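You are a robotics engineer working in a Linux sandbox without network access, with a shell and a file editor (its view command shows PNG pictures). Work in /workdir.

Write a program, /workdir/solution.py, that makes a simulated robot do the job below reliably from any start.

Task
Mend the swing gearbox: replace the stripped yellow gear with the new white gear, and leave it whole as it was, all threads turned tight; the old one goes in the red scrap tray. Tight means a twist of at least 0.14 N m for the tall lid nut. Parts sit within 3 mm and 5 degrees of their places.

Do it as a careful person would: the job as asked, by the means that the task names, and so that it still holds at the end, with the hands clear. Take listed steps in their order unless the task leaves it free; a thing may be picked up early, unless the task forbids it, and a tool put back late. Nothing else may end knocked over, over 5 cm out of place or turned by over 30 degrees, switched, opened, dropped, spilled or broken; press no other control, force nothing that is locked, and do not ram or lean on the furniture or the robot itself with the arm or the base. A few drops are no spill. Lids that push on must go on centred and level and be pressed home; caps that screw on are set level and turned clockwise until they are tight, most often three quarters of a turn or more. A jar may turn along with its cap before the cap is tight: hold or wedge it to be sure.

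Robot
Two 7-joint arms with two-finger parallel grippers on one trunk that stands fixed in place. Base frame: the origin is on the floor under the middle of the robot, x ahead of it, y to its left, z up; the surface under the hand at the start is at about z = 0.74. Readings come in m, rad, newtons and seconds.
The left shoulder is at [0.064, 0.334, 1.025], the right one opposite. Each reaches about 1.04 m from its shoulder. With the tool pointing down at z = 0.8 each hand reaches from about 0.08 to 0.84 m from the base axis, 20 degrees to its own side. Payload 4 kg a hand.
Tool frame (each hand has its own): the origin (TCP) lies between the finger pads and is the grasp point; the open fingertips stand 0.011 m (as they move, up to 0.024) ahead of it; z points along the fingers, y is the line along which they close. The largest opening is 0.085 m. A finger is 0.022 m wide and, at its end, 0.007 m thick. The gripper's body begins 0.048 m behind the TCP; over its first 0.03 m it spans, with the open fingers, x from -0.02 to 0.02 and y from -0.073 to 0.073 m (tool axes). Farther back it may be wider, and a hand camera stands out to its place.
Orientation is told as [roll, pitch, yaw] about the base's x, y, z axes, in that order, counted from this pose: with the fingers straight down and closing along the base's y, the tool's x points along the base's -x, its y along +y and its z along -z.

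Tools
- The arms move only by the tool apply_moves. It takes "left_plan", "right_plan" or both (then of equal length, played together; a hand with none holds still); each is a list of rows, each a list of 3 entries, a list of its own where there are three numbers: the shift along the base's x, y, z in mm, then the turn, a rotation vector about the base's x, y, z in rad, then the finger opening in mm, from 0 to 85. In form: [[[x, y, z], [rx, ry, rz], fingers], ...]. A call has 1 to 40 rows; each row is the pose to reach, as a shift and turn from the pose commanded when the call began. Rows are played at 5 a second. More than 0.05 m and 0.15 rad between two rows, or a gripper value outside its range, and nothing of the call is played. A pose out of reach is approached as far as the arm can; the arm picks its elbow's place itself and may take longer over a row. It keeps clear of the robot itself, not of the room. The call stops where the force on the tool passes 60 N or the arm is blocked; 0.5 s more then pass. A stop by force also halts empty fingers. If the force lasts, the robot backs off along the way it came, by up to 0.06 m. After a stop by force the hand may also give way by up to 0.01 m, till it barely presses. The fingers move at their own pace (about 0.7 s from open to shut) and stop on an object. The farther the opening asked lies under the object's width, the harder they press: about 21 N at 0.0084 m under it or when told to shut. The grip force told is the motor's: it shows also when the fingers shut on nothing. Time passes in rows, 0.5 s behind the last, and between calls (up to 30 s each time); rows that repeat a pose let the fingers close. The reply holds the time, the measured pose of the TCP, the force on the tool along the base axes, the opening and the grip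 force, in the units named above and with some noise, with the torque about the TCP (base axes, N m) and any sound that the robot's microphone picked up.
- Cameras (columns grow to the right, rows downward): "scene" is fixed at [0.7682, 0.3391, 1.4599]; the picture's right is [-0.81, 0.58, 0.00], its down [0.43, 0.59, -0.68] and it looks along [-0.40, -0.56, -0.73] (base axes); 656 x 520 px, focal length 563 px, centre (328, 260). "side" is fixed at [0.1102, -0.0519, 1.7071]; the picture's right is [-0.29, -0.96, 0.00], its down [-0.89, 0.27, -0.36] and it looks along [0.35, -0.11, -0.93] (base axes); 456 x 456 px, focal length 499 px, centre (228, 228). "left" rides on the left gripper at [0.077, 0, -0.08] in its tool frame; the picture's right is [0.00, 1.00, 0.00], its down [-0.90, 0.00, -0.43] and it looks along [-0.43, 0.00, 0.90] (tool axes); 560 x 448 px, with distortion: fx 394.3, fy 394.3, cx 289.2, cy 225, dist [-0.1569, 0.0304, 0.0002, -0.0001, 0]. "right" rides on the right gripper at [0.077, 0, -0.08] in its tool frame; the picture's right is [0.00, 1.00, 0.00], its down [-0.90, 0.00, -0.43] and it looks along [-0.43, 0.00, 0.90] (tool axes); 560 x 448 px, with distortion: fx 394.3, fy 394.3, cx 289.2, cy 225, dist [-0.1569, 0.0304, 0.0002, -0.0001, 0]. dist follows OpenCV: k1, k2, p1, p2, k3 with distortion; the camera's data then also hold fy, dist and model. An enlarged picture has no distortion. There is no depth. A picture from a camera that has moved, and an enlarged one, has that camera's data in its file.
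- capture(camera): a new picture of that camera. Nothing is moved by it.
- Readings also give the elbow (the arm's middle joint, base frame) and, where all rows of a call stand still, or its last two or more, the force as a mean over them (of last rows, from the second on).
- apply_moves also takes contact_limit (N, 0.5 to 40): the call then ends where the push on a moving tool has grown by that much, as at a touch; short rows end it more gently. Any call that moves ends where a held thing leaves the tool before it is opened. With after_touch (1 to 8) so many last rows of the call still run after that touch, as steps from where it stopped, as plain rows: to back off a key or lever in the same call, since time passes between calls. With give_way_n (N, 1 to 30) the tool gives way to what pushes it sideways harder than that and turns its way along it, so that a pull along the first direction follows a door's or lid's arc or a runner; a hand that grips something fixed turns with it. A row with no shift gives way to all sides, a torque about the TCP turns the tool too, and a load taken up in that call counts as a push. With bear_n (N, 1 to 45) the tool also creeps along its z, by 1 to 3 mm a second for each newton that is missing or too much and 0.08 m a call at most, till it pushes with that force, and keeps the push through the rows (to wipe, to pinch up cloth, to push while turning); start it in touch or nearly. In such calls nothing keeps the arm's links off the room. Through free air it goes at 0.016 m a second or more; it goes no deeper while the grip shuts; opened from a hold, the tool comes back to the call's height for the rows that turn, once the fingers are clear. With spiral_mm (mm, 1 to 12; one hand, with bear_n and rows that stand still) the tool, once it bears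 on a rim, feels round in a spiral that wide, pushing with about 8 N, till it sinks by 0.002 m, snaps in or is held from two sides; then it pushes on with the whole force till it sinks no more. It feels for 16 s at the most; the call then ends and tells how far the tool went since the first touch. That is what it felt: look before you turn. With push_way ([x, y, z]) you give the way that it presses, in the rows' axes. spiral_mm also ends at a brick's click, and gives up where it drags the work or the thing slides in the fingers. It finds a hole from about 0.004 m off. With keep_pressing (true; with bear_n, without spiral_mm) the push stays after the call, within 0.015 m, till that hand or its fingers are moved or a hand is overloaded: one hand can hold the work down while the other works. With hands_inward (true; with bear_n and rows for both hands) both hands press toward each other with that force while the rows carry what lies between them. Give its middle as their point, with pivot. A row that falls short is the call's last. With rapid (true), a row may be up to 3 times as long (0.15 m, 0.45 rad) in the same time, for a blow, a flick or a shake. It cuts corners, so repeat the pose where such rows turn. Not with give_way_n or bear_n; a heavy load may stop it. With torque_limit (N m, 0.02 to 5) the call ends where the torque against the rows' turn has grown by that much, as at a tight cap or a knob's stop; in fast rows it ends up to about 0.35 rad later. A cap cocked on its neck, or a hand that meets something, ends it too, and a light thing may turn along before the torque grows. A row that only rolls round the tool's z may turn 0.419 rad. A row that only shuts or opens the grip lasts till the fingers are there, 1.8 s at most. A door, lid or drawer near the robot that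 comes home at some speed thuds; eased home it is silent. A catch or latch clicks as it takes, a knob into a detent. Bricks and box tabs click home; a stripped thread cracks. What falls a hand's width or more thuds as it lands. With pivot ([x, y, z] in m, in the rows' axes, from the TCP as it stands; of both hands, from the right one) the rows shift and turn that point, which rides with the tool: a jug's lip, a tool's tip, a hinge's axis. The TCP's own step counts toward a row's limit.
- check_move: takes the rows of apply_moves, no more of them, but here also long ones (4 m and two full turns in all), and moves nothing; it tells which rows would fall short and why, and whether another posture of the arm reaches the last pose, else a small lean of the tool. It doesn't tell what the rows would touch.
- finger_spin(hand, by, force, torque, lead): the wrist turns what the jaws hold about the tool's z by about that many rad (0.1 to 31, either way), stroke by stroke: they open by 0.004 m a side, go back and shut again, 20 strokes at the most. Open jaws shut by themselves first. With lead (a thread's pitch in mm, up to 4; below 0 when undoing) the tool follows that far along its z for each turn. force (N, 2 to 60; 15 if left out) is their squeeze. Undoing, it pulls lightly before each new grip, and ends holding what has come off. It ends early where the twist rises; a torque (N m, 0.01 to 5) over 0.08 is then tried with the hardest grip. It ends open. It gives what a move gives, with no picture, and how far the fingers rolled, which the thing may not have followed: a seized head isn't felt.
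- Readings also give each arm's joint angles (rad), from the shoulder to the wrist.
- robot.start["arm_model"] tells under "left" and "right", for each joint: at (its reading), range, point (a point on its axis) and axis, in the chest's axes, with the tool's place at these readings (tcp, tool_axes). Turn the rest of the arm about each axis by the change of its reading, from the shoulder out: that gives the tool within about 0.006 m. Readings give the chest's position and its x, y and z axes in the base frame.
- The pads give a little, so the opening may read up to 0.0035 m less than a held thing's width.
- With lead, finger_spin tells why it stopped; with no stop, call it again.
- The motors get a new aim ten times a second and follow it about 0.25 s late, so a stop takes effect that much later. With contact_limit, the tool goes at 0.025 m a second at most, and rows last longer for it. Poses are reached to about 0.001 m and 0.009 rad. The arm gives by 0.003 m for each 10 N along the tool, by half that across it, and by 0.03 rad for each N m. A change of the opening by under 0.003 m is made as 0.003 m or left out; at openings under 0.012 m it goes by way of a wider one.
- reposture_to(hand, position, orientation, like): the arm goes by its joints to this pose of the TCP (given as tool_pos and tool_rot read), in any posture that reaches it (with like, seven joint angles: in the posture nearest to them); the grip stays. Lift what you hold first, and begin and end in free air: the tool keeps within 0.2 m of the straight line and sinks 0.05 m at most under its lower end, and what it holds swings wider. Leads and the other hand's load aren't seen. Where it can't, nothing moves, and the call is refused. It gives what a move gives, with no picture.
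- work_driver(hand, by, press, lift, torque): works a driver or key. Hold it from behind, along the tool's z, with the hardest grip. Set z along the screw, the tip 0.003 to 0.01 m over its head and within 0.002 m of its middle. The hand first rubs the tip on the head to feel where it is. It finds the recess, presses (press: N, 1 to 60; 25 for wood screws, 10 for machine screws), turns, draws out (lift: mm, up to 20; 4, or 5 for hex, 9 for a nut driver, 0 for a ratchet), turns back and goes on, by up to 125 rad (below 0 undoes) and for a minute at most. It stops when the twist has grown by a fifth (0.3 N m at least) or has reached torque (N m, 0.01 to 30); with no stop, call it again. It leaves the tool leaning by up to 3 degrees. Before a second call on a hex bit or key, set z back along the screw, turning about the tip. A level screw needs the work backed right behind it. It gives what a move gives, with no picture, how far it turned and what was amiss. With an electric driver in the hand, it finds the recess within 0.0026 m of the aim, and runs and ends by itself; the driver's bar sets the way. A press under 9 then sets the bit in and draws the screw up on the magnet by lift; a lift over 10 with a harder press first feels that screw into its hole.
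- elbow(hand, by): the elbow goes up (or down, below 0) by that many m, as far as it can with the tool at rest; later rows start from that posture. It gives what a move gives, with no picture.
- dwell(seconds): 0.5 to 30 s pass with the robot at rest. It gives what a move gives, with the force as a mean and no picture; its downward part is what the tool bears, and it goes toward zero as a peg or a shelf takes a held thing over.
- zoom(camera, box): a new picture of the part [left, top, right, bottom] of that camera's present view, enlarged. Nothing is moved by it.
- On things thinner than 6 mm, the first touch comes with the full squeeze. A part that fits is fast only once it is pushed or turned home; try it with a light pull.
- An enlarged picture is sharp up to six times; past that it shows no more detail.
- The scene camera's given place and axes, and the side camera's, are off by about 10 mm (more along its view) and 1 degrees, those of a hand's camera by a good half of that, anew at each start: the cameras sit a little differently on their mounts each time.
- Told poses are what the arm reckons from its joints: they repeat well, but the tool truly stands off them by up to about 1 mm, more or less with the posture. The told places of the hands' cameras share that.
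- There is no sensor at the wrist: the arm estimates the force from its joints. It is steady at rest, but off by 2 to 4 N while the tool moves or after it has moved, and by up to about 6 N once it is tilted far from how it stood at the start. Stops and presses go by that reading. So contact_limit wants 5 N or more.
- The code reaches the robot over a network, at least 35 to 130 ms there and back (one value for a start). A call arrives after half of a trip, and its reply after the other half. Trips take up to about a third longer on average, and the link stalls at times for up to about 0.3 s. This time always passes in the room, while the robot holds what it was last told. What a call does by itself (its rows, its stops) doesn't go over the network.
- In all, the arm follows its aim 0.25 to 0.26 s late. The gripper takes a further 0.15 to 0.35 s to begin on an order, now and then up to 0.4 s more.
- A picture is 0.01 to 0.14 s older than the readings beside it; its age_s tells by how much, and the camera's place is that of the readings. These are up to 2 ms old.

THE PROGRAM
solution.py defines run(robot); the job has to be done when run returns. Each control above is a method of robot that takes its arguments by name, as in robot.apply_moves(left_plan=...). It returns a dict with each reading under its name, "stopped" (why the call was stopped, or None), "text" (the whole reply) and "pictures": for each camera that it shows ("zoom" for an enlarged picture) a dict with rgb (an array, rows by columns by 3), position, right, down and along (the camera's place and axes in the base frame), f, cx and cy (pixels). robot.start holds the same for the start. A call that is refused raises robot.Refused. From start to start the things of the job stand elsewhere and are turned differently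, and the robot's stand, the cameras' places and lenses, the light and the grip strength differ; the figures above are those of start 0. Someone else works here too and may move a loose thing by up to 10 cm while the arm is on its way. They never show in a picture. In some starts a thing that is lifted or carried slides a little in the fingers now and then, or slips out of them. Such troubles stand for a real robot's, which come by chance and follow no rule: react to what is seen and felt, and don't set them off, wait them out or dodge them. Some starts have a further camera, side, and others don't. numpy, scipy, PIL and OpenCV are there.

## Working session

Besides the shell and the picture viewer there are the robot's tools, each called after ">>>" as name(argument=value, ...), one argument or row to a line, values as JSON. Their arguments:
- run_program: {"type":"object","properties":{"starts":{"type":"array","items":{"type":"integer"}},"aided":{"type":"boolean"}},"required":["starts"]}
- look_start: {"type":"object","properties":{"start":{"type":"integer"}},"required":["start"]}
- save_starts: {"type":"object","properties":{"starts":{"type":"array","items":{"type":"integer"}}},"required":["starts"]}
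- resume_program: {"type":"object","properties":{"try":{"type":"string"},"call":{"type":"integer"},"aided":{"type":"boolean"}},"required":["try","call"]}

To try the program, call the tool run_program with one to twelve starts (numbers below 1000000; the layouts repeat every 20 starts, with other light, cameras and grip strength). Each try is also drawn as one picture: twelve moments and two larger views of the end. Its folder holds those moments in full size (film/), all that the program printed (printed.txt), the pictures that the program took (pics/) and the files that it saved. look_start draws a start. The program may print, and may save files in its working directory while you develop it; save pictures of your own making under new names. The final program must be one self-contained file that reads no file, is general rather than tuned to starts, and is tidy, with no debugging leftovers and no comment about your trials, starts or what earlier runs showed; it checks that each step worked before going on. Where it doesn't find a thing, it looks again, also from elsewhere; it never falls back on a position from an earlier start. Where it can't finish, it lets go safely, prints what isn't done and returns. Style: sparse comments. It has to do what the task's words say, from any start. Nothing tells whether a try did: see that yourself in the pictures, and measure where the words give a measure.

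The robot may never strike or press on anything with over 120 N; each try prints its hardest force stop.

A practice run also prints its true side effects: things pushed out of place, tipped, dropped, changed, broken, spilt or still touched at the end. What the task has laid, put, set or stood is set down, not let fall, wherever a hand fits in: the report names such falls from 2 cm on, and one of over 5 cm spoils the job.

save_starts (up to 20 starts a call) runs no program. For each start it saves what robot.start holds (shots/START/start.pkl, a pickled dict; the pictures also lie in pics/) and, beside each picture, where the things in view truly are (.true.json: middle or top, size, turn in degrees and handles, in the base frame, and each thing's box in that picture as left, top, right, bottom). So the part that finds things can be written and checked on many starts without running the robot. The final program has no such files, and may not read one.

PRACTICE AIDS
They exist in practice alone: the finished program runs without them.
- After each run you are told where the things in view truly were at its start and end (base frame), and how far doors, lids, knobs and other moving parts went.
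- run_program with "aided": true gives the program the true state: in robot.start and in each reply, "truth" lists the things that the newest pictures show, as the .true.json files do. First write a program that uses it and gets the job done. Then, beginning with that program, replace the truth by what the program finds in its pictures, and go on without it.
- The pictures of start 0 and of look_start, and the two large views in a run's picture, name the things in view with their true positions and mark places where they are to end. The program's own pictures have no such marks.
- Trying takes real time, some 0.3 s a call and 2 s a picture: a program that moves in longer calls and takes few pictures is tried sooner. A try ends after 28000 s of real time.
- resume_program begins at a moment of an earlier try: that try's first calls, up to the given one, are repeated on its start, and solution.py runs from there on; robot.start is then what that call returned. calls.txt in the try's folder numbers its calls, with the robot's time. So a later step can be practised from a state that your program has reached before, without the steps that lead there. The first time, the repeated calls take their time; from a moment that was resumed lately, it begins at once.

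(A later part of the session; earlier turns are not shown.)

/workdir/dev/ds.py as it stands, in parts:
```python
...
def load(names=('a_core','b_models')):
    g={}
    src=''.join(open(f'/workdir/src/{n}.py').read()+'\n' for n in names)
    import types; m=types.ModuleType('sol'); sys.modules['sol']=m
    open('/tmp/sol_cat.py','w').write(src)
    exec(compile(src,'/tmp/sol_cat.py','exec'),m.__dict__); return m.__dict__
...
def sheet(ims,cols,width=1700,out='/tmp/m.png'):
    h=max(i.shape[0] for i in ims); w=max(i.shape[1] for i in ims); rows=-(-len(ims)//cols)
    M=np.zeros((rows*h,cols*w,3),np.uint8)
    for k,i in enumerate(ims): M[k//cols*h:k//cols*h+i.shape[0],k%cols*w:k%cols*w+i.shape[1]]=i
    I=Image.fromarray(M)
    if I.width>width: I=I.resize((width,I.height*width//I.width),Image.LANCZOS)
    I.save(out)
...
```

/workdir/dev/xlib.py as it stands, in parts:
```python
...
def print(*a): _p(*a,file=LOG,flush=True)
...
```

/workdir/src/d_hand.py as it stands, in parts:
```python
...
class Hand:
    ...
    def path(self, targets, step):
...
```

```bash
cd /workdir && cat src/e_job.py
```

```text
# ---------------------------------------------------------------- the job

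SURVEY = [(390, -300), (390, -130), (390, 40)]
WIDER_SURVEY = [(300, -220), (500, -220), (500, 0), (300, 0), (390, 170)]
ROUND_GEARBOX = [(PI / 2, 0, 180, 0), (PI / 2, 0.35, 190, 0), (PI / 2 + 0.6, 0, 200, 0.3),
                 (PI, 0, 200, 0), (3 * PI / 2, 0, 200, 0), (PI + 0.6, 0.35, 260, 0)]
CRUISE = TABLE + 134
SEEN = 0.32
STROKE = (0.9, 5.9)


class Job:
    def __init__(self, robot):
        self.hand = Hand(robot)
        self.table = Thing('table', Shape([block(-2000, 2000, -2000, 2000, -100, 0, 'mask')]))
        self.table.is_at(pose(UP * TABLE))
        self.gearbox, self.board, self.tray = Thing('gearbox', GEARBOX), Thing('board', BOARD), Thing('tray', TRAY)
        self.knob = Part('knob', KNOB, blue, (0, 0, 35), 19.7, 34)
        self.nuts = [Part('lid nut', NUT, yellow, (0, 0, 54), 19.8, 31) for _ in STUDS]
        self.lid = Part('lid', LID, white, (0, -7, 34), 45.9, 58, 2 * PI, PI / 2)
        self.spring = Part('spring', SPRING, white, (0, 0, 25), 14.0, 25)
        self.old, self.new = (Part(name, GEAR, tint, (0, 0, 33), 14.8, 19.5, TOOTH, PI / 2, [(0.62, 17)])
                              for name, tint in (('old gear', yellow), ('new gear', white)))
        self.fitted = [self.knob, *self.nuts, self.lid, self.spring, self.old]
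        self.things = [self.gearbox, self.board, self.tray, self.new, *self.fitted]

    def others(self, *things):
        return [(other.shape, other.pose) for other in self.things if other not in things and other.local is not None]

    # ---- getting about

    def travel(self, target):
        """Go to a pose over the work, by way of a height that clears everything."""
        hand, here = self.hand, self.hand.aim
        height = CRUISE + (hand.held.hold[2] + 2 if hand.held else 24)
        above = [raised(T, max(0, height - T[2, 3])) for T in (here, target)]
        if np.hypot(*(target - here)[:2, 3]) < 4 and abs(wrap(heading(target) - heading(here))) < 0.1:
            arrived = hand.move(target, step=5, rest=1, contact_limit=10)
        elif gap(above[1], target) < 1:
            arrived = hand.move(*above, rest=2)
        else:
            arrived = hand.move(*above) and hand.move(target, step=5, rest=1, contact_limit=10)
        if not arrived:
            hand.move(raised(hand.aim, 25), rest=2)
        return arrived

    def look_at(self, point, yaw=PI / 2, tilt=0.2, distance=280, roll=0.0, zoom=False):
        self.travel(viewpoint(np.asarray(point, float), yaw, tilt, distance, roll))
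        return self.hand.look(*[point] * zoom, margin=42)

    def clearance(self, room, T, others):
        points, back = mapped(T, room.points), inverse(T)
        return min(min(shape.distance(mapped(inverse(P), points)), room.distance(mapped(back @ P, shape.points)))
                   for shape, P in others + [(self.table.shape, self.table.pose)])

    def roomy(self, poses, part, yaw):
        """Of these poses of the hand, the one nearest to a heading that leaves room round the gripper."""
        room, others = gripper(part.opening), self.others(part)
        poses = sorted((T for T in poses if 0.8 < wrist_yaw(T) < 6.4), key=lambda T: abs(wrist_yaw(T) - yaw))
        return max(poses, key=lambda T: min(self.clearance(room, T, others), 1.5 if part.place else 5))

    # ---- finding

    def survey(self, places):
        return [self.look_at((x, y, TABLE), PI / 2, 0.35, 440)[0] for x, y in places]

    def find_everything(self):
        self.hand.reposture(viewpoint(np.r_[SURVEY[0], TABLE], PI / 2, 0.35, 440))
        views = self.survey(SURVEY)
        rough = find_gearbox(views)
        if rough.score < 0.5:
            views += self.survey(WIDER_SURVEY)
            rough = find_gearbox(views)
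        if rough.score < 0.3:
            raise Trouble('the gearbox was not found')
        rough = pose([*rough.pose[:2, 3], TABLE]) @ spun(heading(rough.pose))
        close = [self.look_at(mapped(rough, [0, -7, 90]), *way)[0] for way in ROUND_GEARBOX]
        match = calibrate(close + views[1:2], rough)
        if match.score < 0.5:
            raise Trouble('the gearbox could not be measured')
        self.hand.fix = close[0].fix
        for view in views:
            view.fix = self.hand.fix
        self.gearbox.is_at(match.pose)
        self.table.is_at(pose(UP * match.pose[2, 3]))
        self.assign_seats()
        self.find_support(self.tray, views)
        self.find_support(self.board, views)
        self.seek(self.new, views)

    def assign_seats(self):
        seats = [(self.knob, 0, 99, SHAFT_TOP, PI), (self.lid, 0, 58, SHAFT_TOP, PI / 2),
                 (self.spring, 0, 72, SHAFT_TOP, PI / 2), (self.old, 0, 52, SHAFT_TOP, PI / 2)]
        for part, y, z, top, yaw in seats + [(nut, y, 62, STUD_TOP, PI) for nut, y in zip(self.nuts, STUDS)]:
            part.seat = part.place = Place(self.gearbox, pose([0, y, z]), top - z, yaw + heading(self.gearbox.pose))
            part.support, part.local = self.gearbox, part.seat.local

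    def find_support(self, thing, views=()):
        """Find the tray or the board, or the gearbox anew."""
        for places in ([] if views else SURVEY), WIDER_SURVEY:
            views = [*views, *self.survey(places)]
            others = self.others(thing, *(part for part in self.things if part.support is thing))
            if thing is self.gearbox:
                match = best(follow(GEARBOX, thing.pose, [view], self.others(thing), 120) for view in views)
            else:
                match = find_oblong(thing.shape, views, (95, 255) if thing is self.tray else (15, 95), others)
            if match.pose is None:
                continue
            T = pose([*match.pose[:2, 3], self.table.pose[2, 3]]) @ spun(heading(match.pose))
            close = self.look_at(T[:3, 3], PI if thing is self.tray else PI / 2, 0.05, 270)
            T, score = follow(thing.shape, T, close, others, 10)
            if thing is self.board:
                close += self.look_at(T[:3, 3], PI / 2, 0.6, 270)
                T, _ = best(fit(PEGS, T @ spun(turn), close, [1, 1, 1, 1e-3, 1e-3, 0.02], (2, 1.2, 0.8, 0.5), others)
                            for turn in (0, PI))
            if score > 0.25:
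                return thing.is_at(T)
        raise Trouble(f'the {thing.name} was not found')

    def seek(self, part, views=()):
        """Find a loose part: first where it last was, then all over the table."""
        last = None if part.local is None else part.middle
        part.support = part.local = part.place = None
        surfaces = self.table.pose[2, 3] + np.array([0, BOARD_TOP])
        for places in None, SURVEY, WIDER_SURVEY:
            views = self.survey(places) if places else views or self.look_at((*last[:2], TABLE), distance=330)
            for point in spots(views, part.tint, 16, TABLE + 15, self.others(self.board, self.tray))[:5]:
                self.travel(viewpoint(np.clip(point, (280, -340, TABLE), (460, 120, TABLE)), PI / 2, 0.35, 440))
                match = find_part(part, point, self.hand.look(point, margin=42)[1:], surfaces, self.others())
                if match.score > SEEN:
                    point = mapped(match.pose, UP * part.height / 2)
                    close = [self.look_at(point, PI / 2, tilt, 260, zoom=True)[1] for tilt in (0.55, 0.05)]
                    match = find_part(part, point, close, surfaces, self.others())
                if match.score > SEEN:
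                    return part.lay(self.table, match.pose)
        raise Trouble(f'the {part.name} was not found')

    def track(self, support, views):
        """Bring the pose of a support up to date; tells whether it stood about where it was believed."""
        if support is self.table:
            return True
        before = support.pose
        T, score = follow(support.shape, before, views, self.others(support), 15)
        if support is self.board:
            pegs = fit(PEGS, T, views, [0.6, 0.6, 0.1, 1e-4, 1e-4, 0.005], (1, 0.6, 0.4), self.others(support))
            T = pegs.pose
        if score < 0.22:
            self.find_support(support)
            return False
        support.is_at(T)
        return gap(before, T) < 4

    def sight(self, part, views):
        """Measure a part where it is believed to stand; tells whether it is there."""
        play = 0.7 if part.place and part.place.post and part is not self.spring else 2.0
        slant = 0.02 if lean(part.pose) > 0.05 else 1e-3
        turns = part.turns if part is self.old else [0.0]
        match = best(fit(part.shape, part.pose @ spun(wrap(turn, part.period)), views,
                         [play, play, 0.2, slant, slant, part.spin_slack], (reach, 0.6, 0.4), self.others(part))
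                     for turn in turns for reach in (1, 2.5))
        if match.score > SEEN:
            part.is_at(match.pose)
        return match.score > SEEN

    def sight_held(self, part, views):
        """Measure how the part sits between the pads, where it may have slid and swung."""
        axes, others = inverse(part.local) @ pose(-UP * 15), self.others(part)
        firm = best(fit(part.shape, part.pose, views, [1, 0.3, 0.15, 0.003, 0.003, part.spin_slack], (reach, 0.6, 0.4), others, axes) for reach in (1, 2.5))
        part.is_at(firm.pose)
        return firm.score

    # ---- handling

    def grasp_pose(self, part):
        turns = part.flat + np.arange(0, 2 * PI - 0.01, min(part.period, PI))
        yaw = part.place.yaw if part.place else PI / 2
        return self.roomy([part.pose @ pose(part.hold) @ spun(turn) for turn in turns], part, yaw)

    def take(self, part):
        hand = self.hand
        for _ in range(5):
            post = part.place.post if part.place else 0
            hover = pose(UP * (max(post, part.height) + 38 - part.hold[2]))
            hand.opening = part.opening + 12
            arrived = self.travel(self.grasp_pose(part) @ hover)
            views = hand.look(part.middle, margin=12 + part.width * 0.8)
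            if not self.track(part.support, views):
                continue
            if not self.sight(part, views):
                self.seek(part)
            elif arrived and self.grip(part, self.grasp_pose(part), hover):
                return
        raise Trouble(f'the {part.name} could not be taken')

    def grip(self, part, grasp, hover):
        hand = self.hand
        hand.opening = part.opening
        if part in self.nuts and part.place is part.seat:
            grasp = placed(spun(STROKE[0]), grasp[:3, 3])
        hand.move(grasp @ hover, rest=1)
        hand.move(grasp, step=4, contact_limit=7)
        if gap(hand.pose, grasp) < 2.5:
            hand.fingers(part.width - 9)
            if abs(hand.width - part.width) < 2:
                if part in self.nuts and part.place is part.seat:
                    self.unscrew(part)
                if self.draw_off(part):
                    return True
            hand.held = None
            hand.fingers(part.opening)
        hand.move(hand.aim @ hover, step=10)
        return False

    def draw_off(self, part):
        hand, place = self.hand, part.place
        part.lay(hand, part.pose)
        hand.held, part.place = part, None
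        if hand.move(raised(hand.aim, (place.post if place else 0) + 14), step=4, contact_limit=14):
            return True
        raise Trouble(f'the {part.name} is stuck')

    def stroke(self, nut, start, end, squeeze, **options):
        """Turn a nut from one heading of the hand to another, following its thread."""
        hand = self.hand
        grasp = mapped(nut.pose, nut.hold)
        if hand.opening > nut.width:
            hand.move(pose(grasp) @ spun(start))
            hand.fingers(nut.width - squeeze)
        rise = (end - start) * PITCH / (2 * PI)
        nut.is_at(raised(nut.pose, rise))
        return hand.move(pose(grasp + UP * rise) @ spun(end), **options)

    def unscrew(self, nut):
        hand = self.hand
        for count in range(12):
            self.stroke(nut, *STROKE, 9)
            if count >= 5:
                turned = hand.aim
                free = hand.move(raised(turned, 5), step=1, contact_limit=6)
                if free:
                    return nut.is_at(raised(nut.pose, 5))
                hand.move(turned, step=2)
            hand.fingers(nut.opening)
        raise Trouble('a lid nut would not come off')

    def screw(self, nut):
        hand = self.hand
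        nut.is_at(raised(nut.seat.support.pose @ nut.seat.local, 3.5))
        self.stroke(nut, wrist_yaw(hand.aim), STROKE[0], 9)
        for _ in range(6):
            hand.fingers(nut.opening)
            if not self.stroke(nut, *STROKE[::-1], 4.5, torque_limit=0.12):
                break
        nut.local = nut.seat.local
        for torque in 0.2, 0.17, 0.15:
            hand.fingers(nut.opening)
            hand.move(pose(mapped(nut.pose, nut.hold)) @ spun(3.5))
            if hand.twist(torque):
                return True
        return False

    def placing_pose(self, part, place):
        seat = place.support.pose @ place.local
        turns = np.arange(0, 2 * PI - 0.01, part.period)
        return self.roomy([seat @ spun(turn) @ inverse(part.local) for turn in turns], part, place.yaw)

    def put(self, part, place):
        hand, hover = self.hand, place.post + 14
        for _ in range(6):
            part.place = place
            arrived = self.travel(raised(self.placing_pose(part, place), hover))
            seat = place.support.pose @ place.local
            views = hand.look(part.middle, mapped(seat, UP * place.post), margin=8 + part.width * 0.8)
            self.sight_held(part, views)
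            if self.track(place.support, views) and arrived and self.lower(part, place):
                break
        else:
            raise Trouble(f'the {part.name} would not go in its place')
        hand.held = None
        part.support, part.local = place.support, place.local @ spun(heading(inverse(seat) @ part.pose))
        done = self.screw(part) if part in self.nuts and place is part.seat else True
        hand.fingers(part.opening)
        top = place.support.pose[2, 3] + place.local[2, 3] + max(place.post, part.height)
        hand.move(raised(hand.aim, top + 38 - hand.aim[2, 3]), step=10, rest=2)
        views = hand.look(part.middle, margin=12 + part.width * 0.8)
        self.track(place.support, views)
        return self.sight(part, views) and done

    def lower(self, part, place):
        """Lower the held part over its post, feeling for the hole if need be; tells whether it is down."""
        hand, target = self.hand, self.placing_pose(part, place)
        fitting = place is part.seat
        depth = 3.5 if fitting and part in self.nuts else 0.0
        hand.move(raised(target, place.post + 8), step=5, rest=1)
        hand.move(raised(target, place.post + 6), raised(target, depth - 1.5), step=2, contact_limit=6)
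        if fitting and part is self.knob:
            hand.press(15, 3)
        elif place.post and hand.pose[2, 3] > target[2, 3] + depth + 1.5:
            hand.press(8, 3)
        if hand.pose[2, 3] < target[2, 3] + depth + 1.5:
            return True
        hand.move(raised(hand.aim, target[2, 3] + place.post + 14 - hand.aim[2, 3]), step=4, contact_limit=14)
        return False

    def shift(self, part, place):
        for _ in range(4):
            try:
                self.take(part)
                if self.put(part, place):
                    return
            except Dropped:
                self.hand.held = None
                self.hand.opening = 60
                self.seek(part)
        raise Trouble(f'the {part.name} could not be put in its place')

    def free_spot(self, part):
        """A place on the table that is clear of everything else, near the gearbox."""
        others = self.others(part)
        places = [self.gearbox.pose[:3, 3] + radius * level(PI + turn)
                  for radius in (100, 125) for turn in np.arange(-1.2, 1.3, 0.2)]
        place = max(places, key=lambda place: min(shape.distance(mapped(inverse(T), [place + UP * 3])) for shape, T in others))
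        return Place(self.table, pose([*place[:2], 0]), 0, PI / 2)

    def peg(self, index):
        return Place(self.board, pose([*PEG_PLACES[index], BOARD_TOP]), PEG_TOP - BOARD_TOP, PI / 2)

    def mend(self):
        self.find_everything()
        if lean(self.new.pose) > 0.1 or BOARD.distance(mapped(inverse(self.board.pose), [self.new.middle])) < 35:
            self.shift(self.new, self.free_spot(self.new))
        turn = PI * round(wrap(heading(self.gearbox.pose) - heading(self.board.pose)) / PI)
        parking = {self.knob: self.peg(2), self.nuts[0]: self.peg(0), self.nuts[1]: self.peg(1),
                   self.lid: Place(self.board, pose([0, 0, BOARD_TOP]) @ spun(turn), 0, PI / 2), self.spring: self.peg(3),
                   self.old: Place(self.tray, pose(UP * 4), 0, PI)}
        for part in self.fitted[:-1]:
            self.shift(part, parking[part])
        self.take(self.old)
        self.new.seat = self.old.seat._replace(local=self.old.seat.local @ spun(heading(inverse(self.gearbox.pose) @ self.old.pose)))
        self.put(self.old, parking[self.old])
        for part in self.new, self.spring, self.lid, *self.nuts, self.knob:
            self.shift(part, part.seat)
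        self.hand.opening = 85
        self.look_at(self.gearbox.pose[:3, 3], distance=400)


def run(robot):
    park_left_arm(robot)
    job = Job(robot)
    try:
        job.mend()
        print('The gearbox is mended.')
    except Trouble as trouble:
        print(f'Not done: {trouble}.')
```

```bash
cd /workdir && cat src/z_dev.py dev/build.sh dev/lg.sh dev/vw.py dev/x_drop.py
```

```text
# ======== development only ========
import pickle, time, traceback
np.set_printoptions(precision=2, suppress=True, linewidth=200)
_LOG = open('log.txt', 'w'); _S = dict(t=0., ey=0., truth={}, views=[], job=None, n=0)
def log(*a): print('%6.1f #%d' % (_S['t'], _S['n']), *a, file=_LOG, flush=True)
def fmt(T): return 'None' if T is None else '%s r%s' % (T[:3, 3].round(2), np.r_[rotvec(spun(-heading(T)) @ T)[:2], heading(T)].round(3).tolist())
class _Robot:
    def __init__(s, r): s._r = r; s.start = r.start; s.Refused = r.Refused
    def __getattr__(s, name):
        f = getattr(s._r, name)
        def call(**kw):
            rep = f(**kw); _S['n'] += 1
            if 'time_s' in rep: _S['t'] = rep['time_s']
            for t in rep.get('truth', []):
                if 'centre' not in t: continue
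                new = (tuple(t['centre']), t.get('yaw'), t.get('tilt')); old = _S['truth'].setdefault(t['name'], [])
                if new not in old[-(3 if 'nut' in t['name'] else 1):]:
                    if 'shorts' not in t['name']: log('        TRUE', t['name'], *new)
                    old.append(new)
            if 'right_tool_pos' in rep:
                _S['ey'] = min(_S['ey'], rep['right_elbow'][1])
                extra = [l.replace('the force on the tool changed by as much as was asked; the commanded pose now', 'TOUCH')[:170] for l in rep['text'].split('\n') if l and not l.startswith(('left_', 'right_', 'chest', 'time_s', 'right joints'))]
                opt = {k: v for k, v in kw.items() if 'plan' not in k and k not in ('position', 'orientation', 'like', 'hand')}
                log('    ', name[:6], len(kw.get('right_plan', [])), opt or '', np.array(rep['right_tool_pos']) * 1000, np.array(rep['right_tool_rot']).tolist(),
                    'F', np.array(rep['right_contact_force']), 'Tz', rep['right_wrist_torque'][2], 'w%.1f g%.0f ey%.2f q7 %.2f' % (rep['right_grip_width'] * 1000, rep['right_grip_force'], rep['right_elbow'][1], rep['right_joint angles'][6]), *extra)
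            elif name == 'check_move': log('    ', rep['text'])
            return rep
        return call
def _wrap(cls, name, show):
    f = getattr(cls, name)
    def g(self, *a, **k):
        pre = show(self, a, None, True)
        if pre: log(name, pre)
        r = f(self, *a, **k)
        post = show(self, a, r, False)
        if post: log('  ->', name, post)
        return r
    setattr(cls, name, g)
for _n in ('take', 'put', 'seek', 'find_support', 'unscrew', 'screw', 'lower'):
    _wrap(Job, _n, lambda s, a, r, pre: a[0].name if pre else '%s %s %s' % (a[0].name, r, fmt(a[0].pose)))
_wrap(Job, 'track', lambda s, a, r, pre: None if pre else '%s %s %s' % (a[0].name, r, fmt(a[0].pose)))
_wrap(Job, 'sight', lambda s, a, r, pre: None if pre else '%s %s local %s' % (a[0].name, r, fmt(a[0].local)))
_wrap(Job, 'sight_held', lambda s, a, r, pre: '%s was %s' % (a[0].name, fmt(a[0].local)) if pre else '%s %s local %s' % (a[0].name, r, fmt(a[0].local)))
_names = {id(v): k for k, v in globals().items() if isinstance(v, Shape)}
_fit = fit
def fit(shape, start, views, *a, **k):
    m = _fit(shape, start, views, *a, **k)
    if not _S.get('quiet'): log('       fit', _names.get(id(shape)), '%.2f' % m.score, 'moved', (m.pose - start)[:3, 3])
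    return m
def _quiet(name):
    f = globals()[name]
    def g(*a, **k):
        _S['quiet'] = True; t = time.process_time(); m = f(*a, **k); _S['quiet'] = False
        log('  ', name, '%.2f' % m.score, fmt(m.pose), '%.1fs' % (time.process_time() - t)); return m
    globals()[name] = g
for _n in ('find_gearbox', 'find_oblong', 'calibrate', 'find_part'): _quiet(_n)
_view = Hand.view
def _viewlog(self, reply):
    v = _view(self, reply); job = _S['job']
    pic = dict(next(iter(reply['pictures'].values()))); pic['rgb'] = cv2.imencode('.png', np.asarray(pic['rgb']))[1]
    _S['views'].append(dict(n=_S['n'], t=_S['t'], pic=pic, hand=self.pose, aim=self.aim, w=self.width, fix=self.fix, held=self.held and self.held.name,
                            things=[(t.name, _names[id(t.shape)], t.pose) for t in job.things if t.local is not None], truth=reply.get('truth')))
    if 'zoom' not in reply['pictures']: log('      look', len(_S['views']) - 1, 'pose-aim', (self.pose - self.aim)[:3, 3], (rotvec(self.pose @ inverse(self.aim)) * 1000).round())
    return v
Hand.view = _viewlog
_init = Job.__init__
def _jinit(self, robot): _S['job'] = self; _init(self, robot)
Job.__init__ = _jinit
_run = run
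def run(robot):
    try: _run(_Robot(robot))
    except BaseException: log(traceback.format_exc()); print(traceback.format_exc()[-600:])
    finally:
        print('t=%.0f elbow %.2f calls %d' % (_S['t'], _S['ey'], _S['n'])); pickle.dump(_S['views'], open('views.pkl', 'wb'))
#!/bin/bash
cd /workdir
if [ "$1" = final ]; then cat src/[a-e]_*.py > solution.py; else cat src/[a-e]_*.py src/z_dev.py $1 > solution.py; fi
python3 -m py_compile solution.py && wc -l solution.py
#!/bin/bash
# lg.sh run from to
f=/workdir/runs/$1/log.txt
awk -v a=${2:-0} -v b=${3:-99999} '{n=$2; sub("#","",n); if (n+0>=a && n+0<=b) print}' $f | grep -v "${4:-zzzz}" | sed 's/  */ /g; s/apply_ //; s/contact_limit/cl/' | cut -c1-230
import sys,pickle,cv2,numpy as np
sys.path.insert(0,'/workdir/dev')
from ds import *
def views(g,run):
    V=pickle.load(open(f'/workdir/runs/{run}/views.pkl','rb'))
    return V
def mk(g,d):
    pic=dict(d['pic']); pic['rgb']=cv2.imdecode(pic['rgb'],cv2.IMREAD_UNCHANGED)
    return g['View'](pic,d['fix'],[(g['finger_mask'](d['w']),d['hand'])])
def bodies(g,d,skip=()): return [(g[s],T) for n,s,T in d['things'] if n not in skip]
if __name__=='__main__':
    g=load(); ims=[]; raw='-r' in sys.argv
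    for a in sys.argv[1:]:
        if a=='-r': continue
        run,idx=a.split(':'); V=views(g,run)
        for i in idx.split(','):
            d=V[int(i)]; v=mk(g,d); B=bodies(g,d)
            im=draw(v,[] if raw else B,1,B); im=cv2.resize(im,(560,448))
            cv2.putText(im,f'{run} {i} #{d["n"]} {d["held"]}',(5,15),0,0.5,(255,255,0),1); ims.append(im)
    sheet(ims,3)

# ---- dataset of dropped parts
_rng = np.random.default_rng()
def _truth(reply): return {(t['name'], i): t for i, t in enumerate(reply.get('truth', [])) if 'centre' in t}
def _drop(job, part, place):
    hand = job.hand
    target = raised(job.placing_pose(part, place), place.post + 14)
    height = CRUISE + part.hold[2] + 2
    above = [raised(T, max(0, height - T[2, 3])) for T in (hand.aim, target)]
    poses = hand.path(above + [target], 25)
    k = _rng.integers(1, len(poses) - 1)
    first = max(0, k - 30)
    if first: hand.move(poses[first - 1], step=25)
    rows = hand.rows(poses[first:k + 3])
    for r in rows[k - first:]: r[2] = part.width + 6
    hand.held = None; hand.opening = part.width + 6
    hand.note(hand.robot.apply_moves(right_plan=rows)); hand.aim = hand.pose
    log('DROP', part.name, 'from', hand.pose[:3, 3])
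    part.support = part.local = None
    hand.robot.dwell(seconds=2)
def _shots(job, name):
    hand = job.hand
    out = []
    def grab(tag, point, tilt, distance, yaw=PI / 2, zoom=True):
        job.travel(viewpoint(np.asarray(point, float), yaw, tilt, distance))
        vs = hand.look(*[point] * zoom, margin=70 if name == 'gearbox lid' else 42)
        out.append((tag, len(_S['views']) - 1)); return vs
    return out, grab
def _mend(job):
    hand = job.hand
    job.find_everything()
    robot = hand.robot
    if _rng.random() < 0.34:
        for k, (yaw, roll) in enumerate([(PI / 2 + 0.95, 0.7), (PI + 0.95, 0.0), (3 * PI / 2 + 0.95, -0.7)]):
            hand.opening = 30
            job.travel(pose((420, -60, 980)) @ spun(yaw) @ pose(turn=(roll, 0, 0)))
            rep = robot.zoom(camera='scene', box=[170, 0, 450, 222])
            pickle.dump((rep['pictures'], hand.pose), open('grip%d.pkl' % k, 'wb'))
        job.travel(pose((400, -60, 980)) @ spun(PI / 2))
    for T in (pose((300, -150, 770)) @ spun(PI / 2) @ pose(turn=(0, 0.8, 0)), pose((240, 50, 770)) @ spun(PI) @ pose(turn=(0, 0.8, 0))):
        log('CHECK', robot.check_move(right_plan=hand.rows(hand.path([raised(T, 140), T], 100))))
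    parking = {job.knob: job.peg(2), job.nuts[0]: job.peg(0), job.nuts[1]: job.peg(1),
               job.lid: Place(job.board, pose([0, 0, BOARD_TOP]), 0, PI / 2), job.spring: job.peg(3),
               job.old: Place(job.tray, pose(UP * 4), 0, PI), job.new: job.old.seat}
    index = []
    for part in job.fitted + [job.new]:
        try:
            job.take(part); _drop(job, part, parking[part])
        except Dropped:
            log('NATURAL DROP', part.name); hand.held = None; part.support = part.local = None
        except Trouble as t:
            log('TROUBLE', t); break
        hand.opening = 85
        here = hand.pose[:3, 3]
        job.look_at((here[0], here[1], TABLE), PI / 2, np.interp(here[1], [-200, 150], [0.35, 0.0]), 400)
        index.append((part.name, 'after', len(_S['views']) - 1))
    seen = {}
    for yaw, places in ((PI / 2, SURVEY), (PI, [(400, 40), (400, -150), (400, -300)])):
        for x, y in places:
            job.look_at((x, y, TABLE), yaw, np.interp(y, [-200, 150], [0.35, 0.0]) if yaw < 3 else 0.2, 440)
            index.append((None, 'survey', len(_S['views']) - 1))
            for t in _S['views'][-1]['truth'] or []:
                if 'centre' in t and any(w in t['name'] for w in ('white gear', 'yellow gear', 'lid', 'knob', 'spring')) and 'goal' not in t['name']:
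                    seen[(t['name'], tuple(np.round(t['centre'], 2)))] = t
    for (name, _), t in seen.items():
        c = np.array(t['centre']) * 1000
        log('RESTS', name, c, t.get('yaw'), t.get('tilt'))
        if not (200 < c[0] < 600 and -450 < c[1] < 260 and c[2] > 730): continue
        base = np.interp(c[1], [-200, 150], [0.3, -0.05])
        for tilt, distance in ((base, 400), (base + 0.25, 270), (base - 0.25, 270)):
            job.travel(viewpoint(c, PI / 2, tilt, distance))
            hand.look(c, margin=75 if name == 'gearbox lid' else 42)
            index.append((t, 'zoom', len(_S['views']) - 1))
    pickle.dump(index, open('index.pkl', 'wb'))
Job.mend = _mend
```

View /workdir/start0/pics/000_scene.png

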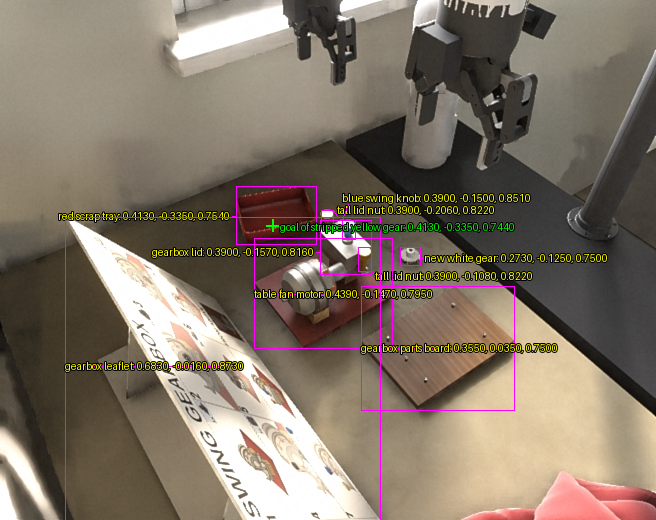

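```bash
cd /workdir && ls runs | tail -30; ls runs/026_start9 runs/026_start9/film; cat dev/ds.py; nproc; free -g; dev/lg.sh 026_start9 145 158 "fit \|look "
```

```text
022_start29
022_start30
023_start31
023_start32
023_start33
023_start34
023_start35
023_start36
023_start37
023_start38
023_start39
024_start0
025_start0
025_start1
025_start10
025_start18
025_start4
025_start8
026_start11
026_start12
026_start13
026_start14
026_start15
026_start16
026_start2
026_start3
026_start5
026_start6
026_start7
026_start9
runs/026_start9:
calls.txt
film
film.png
index.pkl
log.txt
pics
printed.txt
solution.py
views.pkl

runs/026_start9/film:
00_0s.png
01_24s.png
02_46s.png
03_74s.png
04_108s.png
05_144s.png
06_171s.png
07_216s.png
08_281s.png
09_353s.png
10_418s.png
11_508s.png
import pickle,glob,sys,numpy as np
from PIL import Image
np.set_printoptions(precision=3,suppress=True,linewidth=170)
def load(names=('a_core','b_models')):
    g={}
    src=''.join(open(f'/workdir/src/{n}.py').read()+'\n' for n in names)
    import types; m=types.ModuleType('sol'); sys.modules['sol']=m
    open('/tmp/sol_cat.py','w').write(src)
    exec(compile(src,'/tmp/sol_cat.py','exec'),m.__dict__); return m.__dict__
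def sets(pat='02[123]_*'):
    for f in sorted(glob.glob(f'/workdir/runs/{pat}/cal.pkl')):
        D,T=pickle.load(open(f,'rb')); yield f.split('/')[-2],D,T
def toolT(d):
    T=np.eye(4); T[:3,:3]=d['R']; T[:3,3]=d['p']*1000; return T
def draw(v,bodies,scale=2,others=(),crop=None):
    import cv2
    im=cv2.resize(v.rgb.astype(np.uint8),None,fx=scale,fy=scale,interpolation=cv2.INTER_CUBIC); al=[]
    for shape,T in bodies:
        pts,uv,n=v.edges(shape,T,others)
        if not len(uv): continue
        al.append(uv)
        span=max(2,0.4*v.scale(T[:3,3])); o,c=v.nearest_edges(uv,n,span)
        for p,oo,cc in zip(uv,o,c):
            cv2.circle(im,tuple(int(round(c)) for c in (p+.5)*scale-.5),1,(0,255,0) if abs(oo)<.4*span and cc>8 else (255,0,255),-1)
    if crop and al:
        uv=np.vstack(al)*scale; c=(uv.min(0)+uv.max(0))/2; h=max((uv.max(0)-uv.min(0)).max()/2+20,40)
        M=np.array([[crop/2/h,0,crop/2-c[0]*crop/2/h],[0,crop/2/h,crop/2-c[1]*crop/2/h]])
        im=cv2.warpAffine(im,M,(crop,crop),flags=cv2.INTER_AREA)
    return im
def sheet(ims,cols,width=1700,out='/tmp/m.png'):
    h=max(i.shape[0] for i in ims); w=max(i.shape[1] for i in ims); rows=-(-len(ims)//cols)
    M=np.zeros((rows*h,cols*w,3),np.uint8)
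    for k,i in enumerate(ims): M[k//cols*h:k//cols*h+i.shape[0],k%cols*w:k%cols*w+i.shape[1]]=i
    I=Image.fromarray(M)
    if I.width>width: I=I.resize((width,I.height*width//I.width),Image.LANCZOS)
    I.save(out)
def dims_fit(g,make,d0,dsig,cases,spans=(0.6,0.5,0.4,0.4)):
    """cases: list of (pose, slack, views, others[, mountslack]); joint GN over dims with per-case nuisance (Schur)"""
    d=np.array(d0,float); pose,mapped,inverse=g['pose'],g['mapped'],g['inverse']
    nud=[pose(s[:3],s[3:]) for s in np.eye(6)*1e-4]
    for reach in spans:
        sh=make(d); alt=[make(d+np.eye(len(d))[i]*1e-4) for i in range(len(d))]
        A=np.diag(np.array(dsig,float)**-2); b=(np.array(d0)-d)/np.array(dsig)**2; sc=[]
        for c in cases:
            ms=c.get('mount')
            m=g['fit'](sh,c['pose'],c['views'],c['slack'],(reach*1.5,reach),c.get('others',()),mount_slack=ms); T=m.pose; sc.append(m.score); c['fit']=T
            sp=np.r_[c['slack'],() if ms is None else ms]; n=len(sp)
            dx=inverse(c['pose'])@T; x=np.r_[dx[:3,3],g['rotvec'](dx),np.zeros(n-6)]
            H=np.zeros((n+len(d),)*2); H[:n,:n]=np.diag(sp**-2.); r=np.zeros(n+len(d)); r[:n]=-x/sp**2
            for v in c['views']:
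                idx=sh.seen_from(mapped(inverse(T),v.eye)); idx=idx[v.clear(mapped(T,sh.points[idx]),c.get('others',()))]
                if len(idx)<8: continue
                pts,uv,nr=v.edges(sh,T,c.get('others',()))
                span=max(2,reach*v.scale(mapped(T,pts.mean(0)))); o,con=v.nearest_edges(uv,nr,span)
                w=np.clip((con-3)/10,0,1)/(1+(o/(.35*span))**2)**2*40/len(pts)/(.15*span)**2
                ch=inverse(v.camera)@T
                U=[v.pixels(mapped(ch@N,pts)) for N in nud]+[v.pixels(mapped(inverse(N)@ch,pts)) for N in nud[:n-6]]+[v.pixels(mapped(ch,a.points[idx])) if len(a.points)==len(sh.points) else uv for a in alt]
                J=np.array([((u-uv)*nr).sum(1) for u in U])/1e-4
                H+=(J*w)@J.T; r+=(J*w)@o
            K=H[n:,:n]@np.linalg.inv(H[:n,:n]); A+=H[n:,n:]-K@H[:n,n:]; b+=r[n:]-K@r[:n]
        d+=np.linalg.solve(A,b)
    return d,np.sqrt(np.diag(np.linalg.inv(A))),np.array(sc)
def handT(d): return toolT(d)@np.diag([-1.,1,-1,1])
2
               total        used        free      shared  buff/cache   available
Mem:               3           0           2           0           0           3
Swap:              0           0           0
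 384.5 #146 -> track gearbox True [ 390.03 -150.01 739.9 ] r[0.001, 0.002, -0.008]
 384.5 #146 -> sight old gear True local [-0.15 0.03 52.08] r[0.0, 0.0, -0.027]
 386.8 #147 2 [ 390.7 -150.1 888.8] [0.004, -0.002, 2.967] F [-0.4 0.1 1. ] Tz 0.08 w19.2 g0 ey-0.21 q7 -0.42
 391.0 #148 TRUE black crank gear (0.39, -0.177, 0.8) -90.0 1
 391.0 #148 16 {'cl': 7} [ 390. -149.9 826.3] [0.004, -0.002, 2.967] F [-1.1 -0.9 2.7] Tz 0.0 w19.2 g0 ey-0.19 q7 -0.35 stopped in row 16 (right hand): TOUCH lies on the row's line, as far along as the tool got
 392.8 #149 TRUE black crank gear (0.39, -0.177, 0.8) -90.0 0
 392.8 #149 2 [ 390. -149.9 826.3] [0.004, -0.002, 2.967] F [-0.8 -1. 1.8] Tz 0.01 w14.7 g21 ey-0.19 q7 -0.35
 397.3 #150 TRUE stripped yellow gear (0.389, -0.15, 0.875) -90.0 0
 397.3 #150 19 {'cl': 14} [ 389.5 -150.3 898.8] [0.004, -0.002, 2.967] F [1.1 0.1 1.2] Tz 0.08 w14.7 g21 ey-0.22 q7 -0.45
 397.3 #150 -> take old gear None [ 389.46 -150.43 864.49] r[0.001, 0.002, -0.036]
 401.1 #151 TRUE stripped yellow gear (0.43, -0.394, 0.754) -64.0 0
 401.1 #151 13 [ 426.3 -387.7 861.9] [0.003, 0.0, -3.067] F [-0.9 0.1 0.7] Tz -0.03 w20.7 g0 ey-0.30 q7 0.53 heard: thud
 401.1 #151 DROP old gear from [ 426.3 -387.7 861.9]
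 403.8 #152 dwell 0 {'seconds': 2} [ 426.4 -387.7 862. ] [0.003, 0.0, -3.067] F [-0.6 0.2 0.7] Tz -0.03 w20.7 g0 ey-0.30 q7 0.53
 405.5 #153 17 [ 430.5 -381.4 911.6] [-0.072, 0.011, 2.862] F [ 1.9 -1.9 -5.4] Tz -0.01 w84.3 g0 ey-0.30 q7 0.23 stops so far: 1, the hardest at 60 N stopped in row 6 (right hand): the force on the tool passed its limit at 60 N (t
 406.8 #154 3 [ 429.3 -374.5 917.2] [-0.127, -0.002, 2.866] F [ 10.3 7.4 -47.4] Tz 0.32 w79.2 g0 ey-0.31 q7 0.28 stops so far: 1, the hardest at 60 N
 406.8 #155 take new gear
 411.7 #156 12 [355.6 11.9 908.8] [0.038, 0.018, 1.428] F [-0.9 -0.9 -0.2] Tz 0.02 w31.5 g0 ey-0.05 q7 -1.93 stops so far: 1, the hardest at 60 N
 416.9 #157 19 {'cl': 10} [355.3 12.4 822.6] [0.037, 0.016, 1.428] F [ 1. -0.7 -0.2] Tz -0.09 w31.5 g0 ey-0.02 q7 -1.82 stops so far: 1, the hardest at 60 N
```

```bash
cd /workdir && grep -n "" runs/026_start9/calls.txt | sed -n 150,158p | cut -c1-400; cat runs/026_start9/printed.txt | tail; python3 -c "
from PIL import Image
ims=[Image.open('runs/026_start9/film/'+f) for f in ('09_353s.png','10_418s.png')]
print(ims[0].size)
M=Image.new('RGB',(ims[0].width*2,ims[0].height))
for i,m in enumerate(ims): M.paste(m,(i*m.width,0))
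M.save('/tmp/m.png')"; ls runs/026_start9/pics | head; ls shots | head -30
```

```text
150:150 397.3 s apply_moves
151:151 401.1 s apply_moves
152:152 403.8 s dwell
153:153 405.5 s apply_moves
154:154 406.8 s apply_moves
155:155 406.9 s capture
156:156 411.7 s apply_moves
157:157 416.9 s apply_moves
158:158 417.0 s capture
The gearbox is mended.
t=507 elbow -0.34 calls 249
(640, 400)
000_left.json
000_left.png
000_right.json
000_right.png
000_scene.json
000_scene.png
000_side.json
000_side.png
005_right.json
005_right.png
0
1
10
11
12
13
14
15
16
17
18
19
2
3
4
5
6
7
8
9
```

View /tmp/m.png

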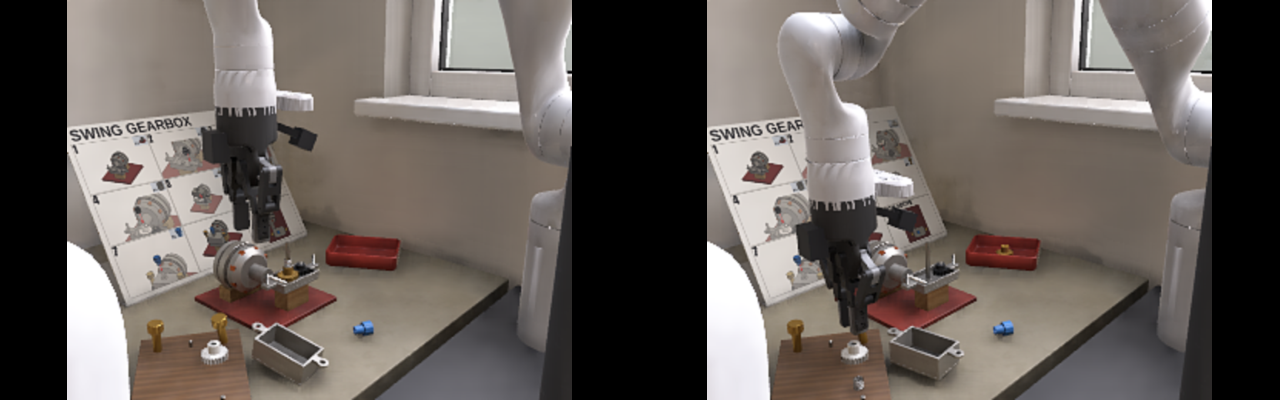

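```bash
cd /workdir && cat > /tmp/s.py <<'E'
import pickle,cv2,numpy as np,sys
sys.path.insert(0,'dev')
from ds import *
g=load(); ims=[]
for s in range(0,20):
    st=pickle.load(open(f'shots/{s}/start.pkl','rb'))
    p=st['pictures']['scene']; im=np.array(p['rgb']).copy()
    cv2.putText(im,str(s),(5,40),0,1.5,(255,0,0),3); ims.append(im)
sheet(ims,5,2000)
E
python3 /tmp/s.py; python3 - <<'E'
import json,glob
for s in range(20):
    t=json.load(open(glob.glob(f'/workdir/shots/{s}/pics/*scene.true.json')[0]))
    t=t if isinstance(t,list) else t.get('things',t)
    print(s,[(x['name'][:10],[round(c*1000) for c in x['centre'][:2]],x.get('yaw')) for x in t if 'centre' in x and any(w in x['name'] for w in('tray','board','white','knob','leaf'))])
E
```

```text
0 [('new white ', [273, -125], -86.0), ('blue swing', [390, -150], -90.0), ('red scrap ', [413, -335], -109.0), ('gearbox pa', [355, 35], -90.0), ('gearbox le', [683, -16], -89.0)]
1 [('new white ', [489, 3], 14.0), ('blue swing', [390, -150], -90.0), ('red scrap ', [461, -374], -56.0), ('gearbox pa', [445, 107], -115.0), ('gearbox le', [725, -200], -90.0)]
2 [('new white ', [347, 11], 45.0), ('blue swing', [390, -150], -90.0), ('red scrap ', [383, -320], -95.0), ('gearbox pa', [444, 66], -80.0), ('gearbox le', [676, -33], -89.0)]
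3 [('new white ', [332, 106], 44.0), ('blue swing', [390, -150], -90.0), ('red scrap ', [344, -333], -116.0), ('gearbox pa', [422, 52], -113.0), ('gearbox le', [718, -91], -83.0)]
4 [('new white ', [251, 55], 151.0), ('blue swing', [390, -150], -90.0), ('red scrap ', [349, -318], -117.0), ('gearbox le', [710, -158], -92.0), ('gearbox pa', [360, 67], -102.0)]
5 [('new white ', [259, -259], -43.0), ('blue swing', [390, -250], -90.0), ('gearbox le', [675, -164], -89.0), ('gearbox pa', [355, -65], -90.0), ('red scrap ', [308, -426], -70.0)]
6 [('new white ', [296, 22], -97.0), ('blue swing', [390, -150], -90.0), ('gearbox le', [741, -83], -82.0), ('gearbox pa', [333, 65], -106.0), ('red scrap ', [301, -340], -80.0)]
7 [('new white ', [311, -121], -99.0), ('blue swing', [390, -150], -90.0), ('red scrap ', [396, -326], -127.0), ('gearbox le', [731, -103], -92.0), ('gearbox pa', [355, 35], -90.0)]
8 [('new white ', [565, 90], -43.0), ('blue swing', [390, -150], -90.0), ('gearbox le', [723, -125], -93.0), ('gearbox pa', [464, 77], -59.0), ('red scrap ', [439, -316], -79.0)]
9 [('new white ', [355, 16], -160.0), ('blue swing', [390, -150], -90.0), ('gearbox pa', [348, 56], -125.0), ('red scrap ', [427, -387], -61.0), ('gearbox le', [683, -196], -88.0)]
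10 [('new white ', [281, 13], -148.0), ('blue swing', [390, -200], -90.0), ('red scrap ', [359, -409], -85.0), ('gearbox pa', [359, -15], -106.0), ('gearbox le', [728, -214], -94.0)]
11 [('new white ', [314, -69], -126.0), ('blue swing', [390, -150], -90.0), ('red scrap ', [379, -375], -113.0), ('gearbox le', [677, -140], -79.0), ('gearbox pa', [355, 35], -90.0)]
12 [('new white ', [297, -184], 138.0), ('blue swing', [390, -150], -90.0), ('gearbox le', [686, -92], -104.0), ('red scrap ', [455, -353], -96.0), ('gearbox pa', [355, 35], -90.0)]
13 [('new white ', [350, 63], 58.0), ('blue swing', [390, -150], -90.0), ('gearbox pa', [335, 80], -123.0), ('red scrap ', [498, -370], -100.0), ('gearbox le', [723, -171], -98.0)]
14 [('new white ', [382, 69], 91.0), ('blue swing', [390, -150], -90.0), ('red scrap ', [454, -355], -71.0), ('gearbox pa', [473, 43], -72.0), ('gearbox le', [733, -208], -87.0)]
15 [('new white ', [413, -2], -17.0), ('blue swing', [390, -150], -90.0), ('gearbox le', [705, -78], -87.0), ('gearbox pa', [397, 56], -78.0), ('red scrap ', [483, -378], -80.0)]
16 [('new white ', [405, 55], -49.0), ('blue swing', [390, -150], -90.0), ('gearbox le', [650, -65], -90.0), ('red scrap ', [413, -321], -108.0), ('gearbox pa', [359, 85], -102.0)]
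17 [('new white ', [369, 39], 90.0), ('blue swing', [390, -150], -90.0), ('gearbox pa', [453, 99], -102.0), ('red scrap ', [494, -312], -108.0)]
18 [('new white ', [277, 98], -152.0), ('blue swing', [390, -150], -90.0), ('red scrap ', [393, -339], -93.0), ('gearbox pa', [382, 100], -93.0), ('gearbox le', [661, -129], -96.0)]
19 [('new white ', [286, 130], -124.0), ('blue swing', [390, -150], -90.0), ('red scrap ', [294, -329], -100.0), ('gearbox le', [692, -181], -94.0), ('gearbox pa', [356, 70], -121.0)]
```

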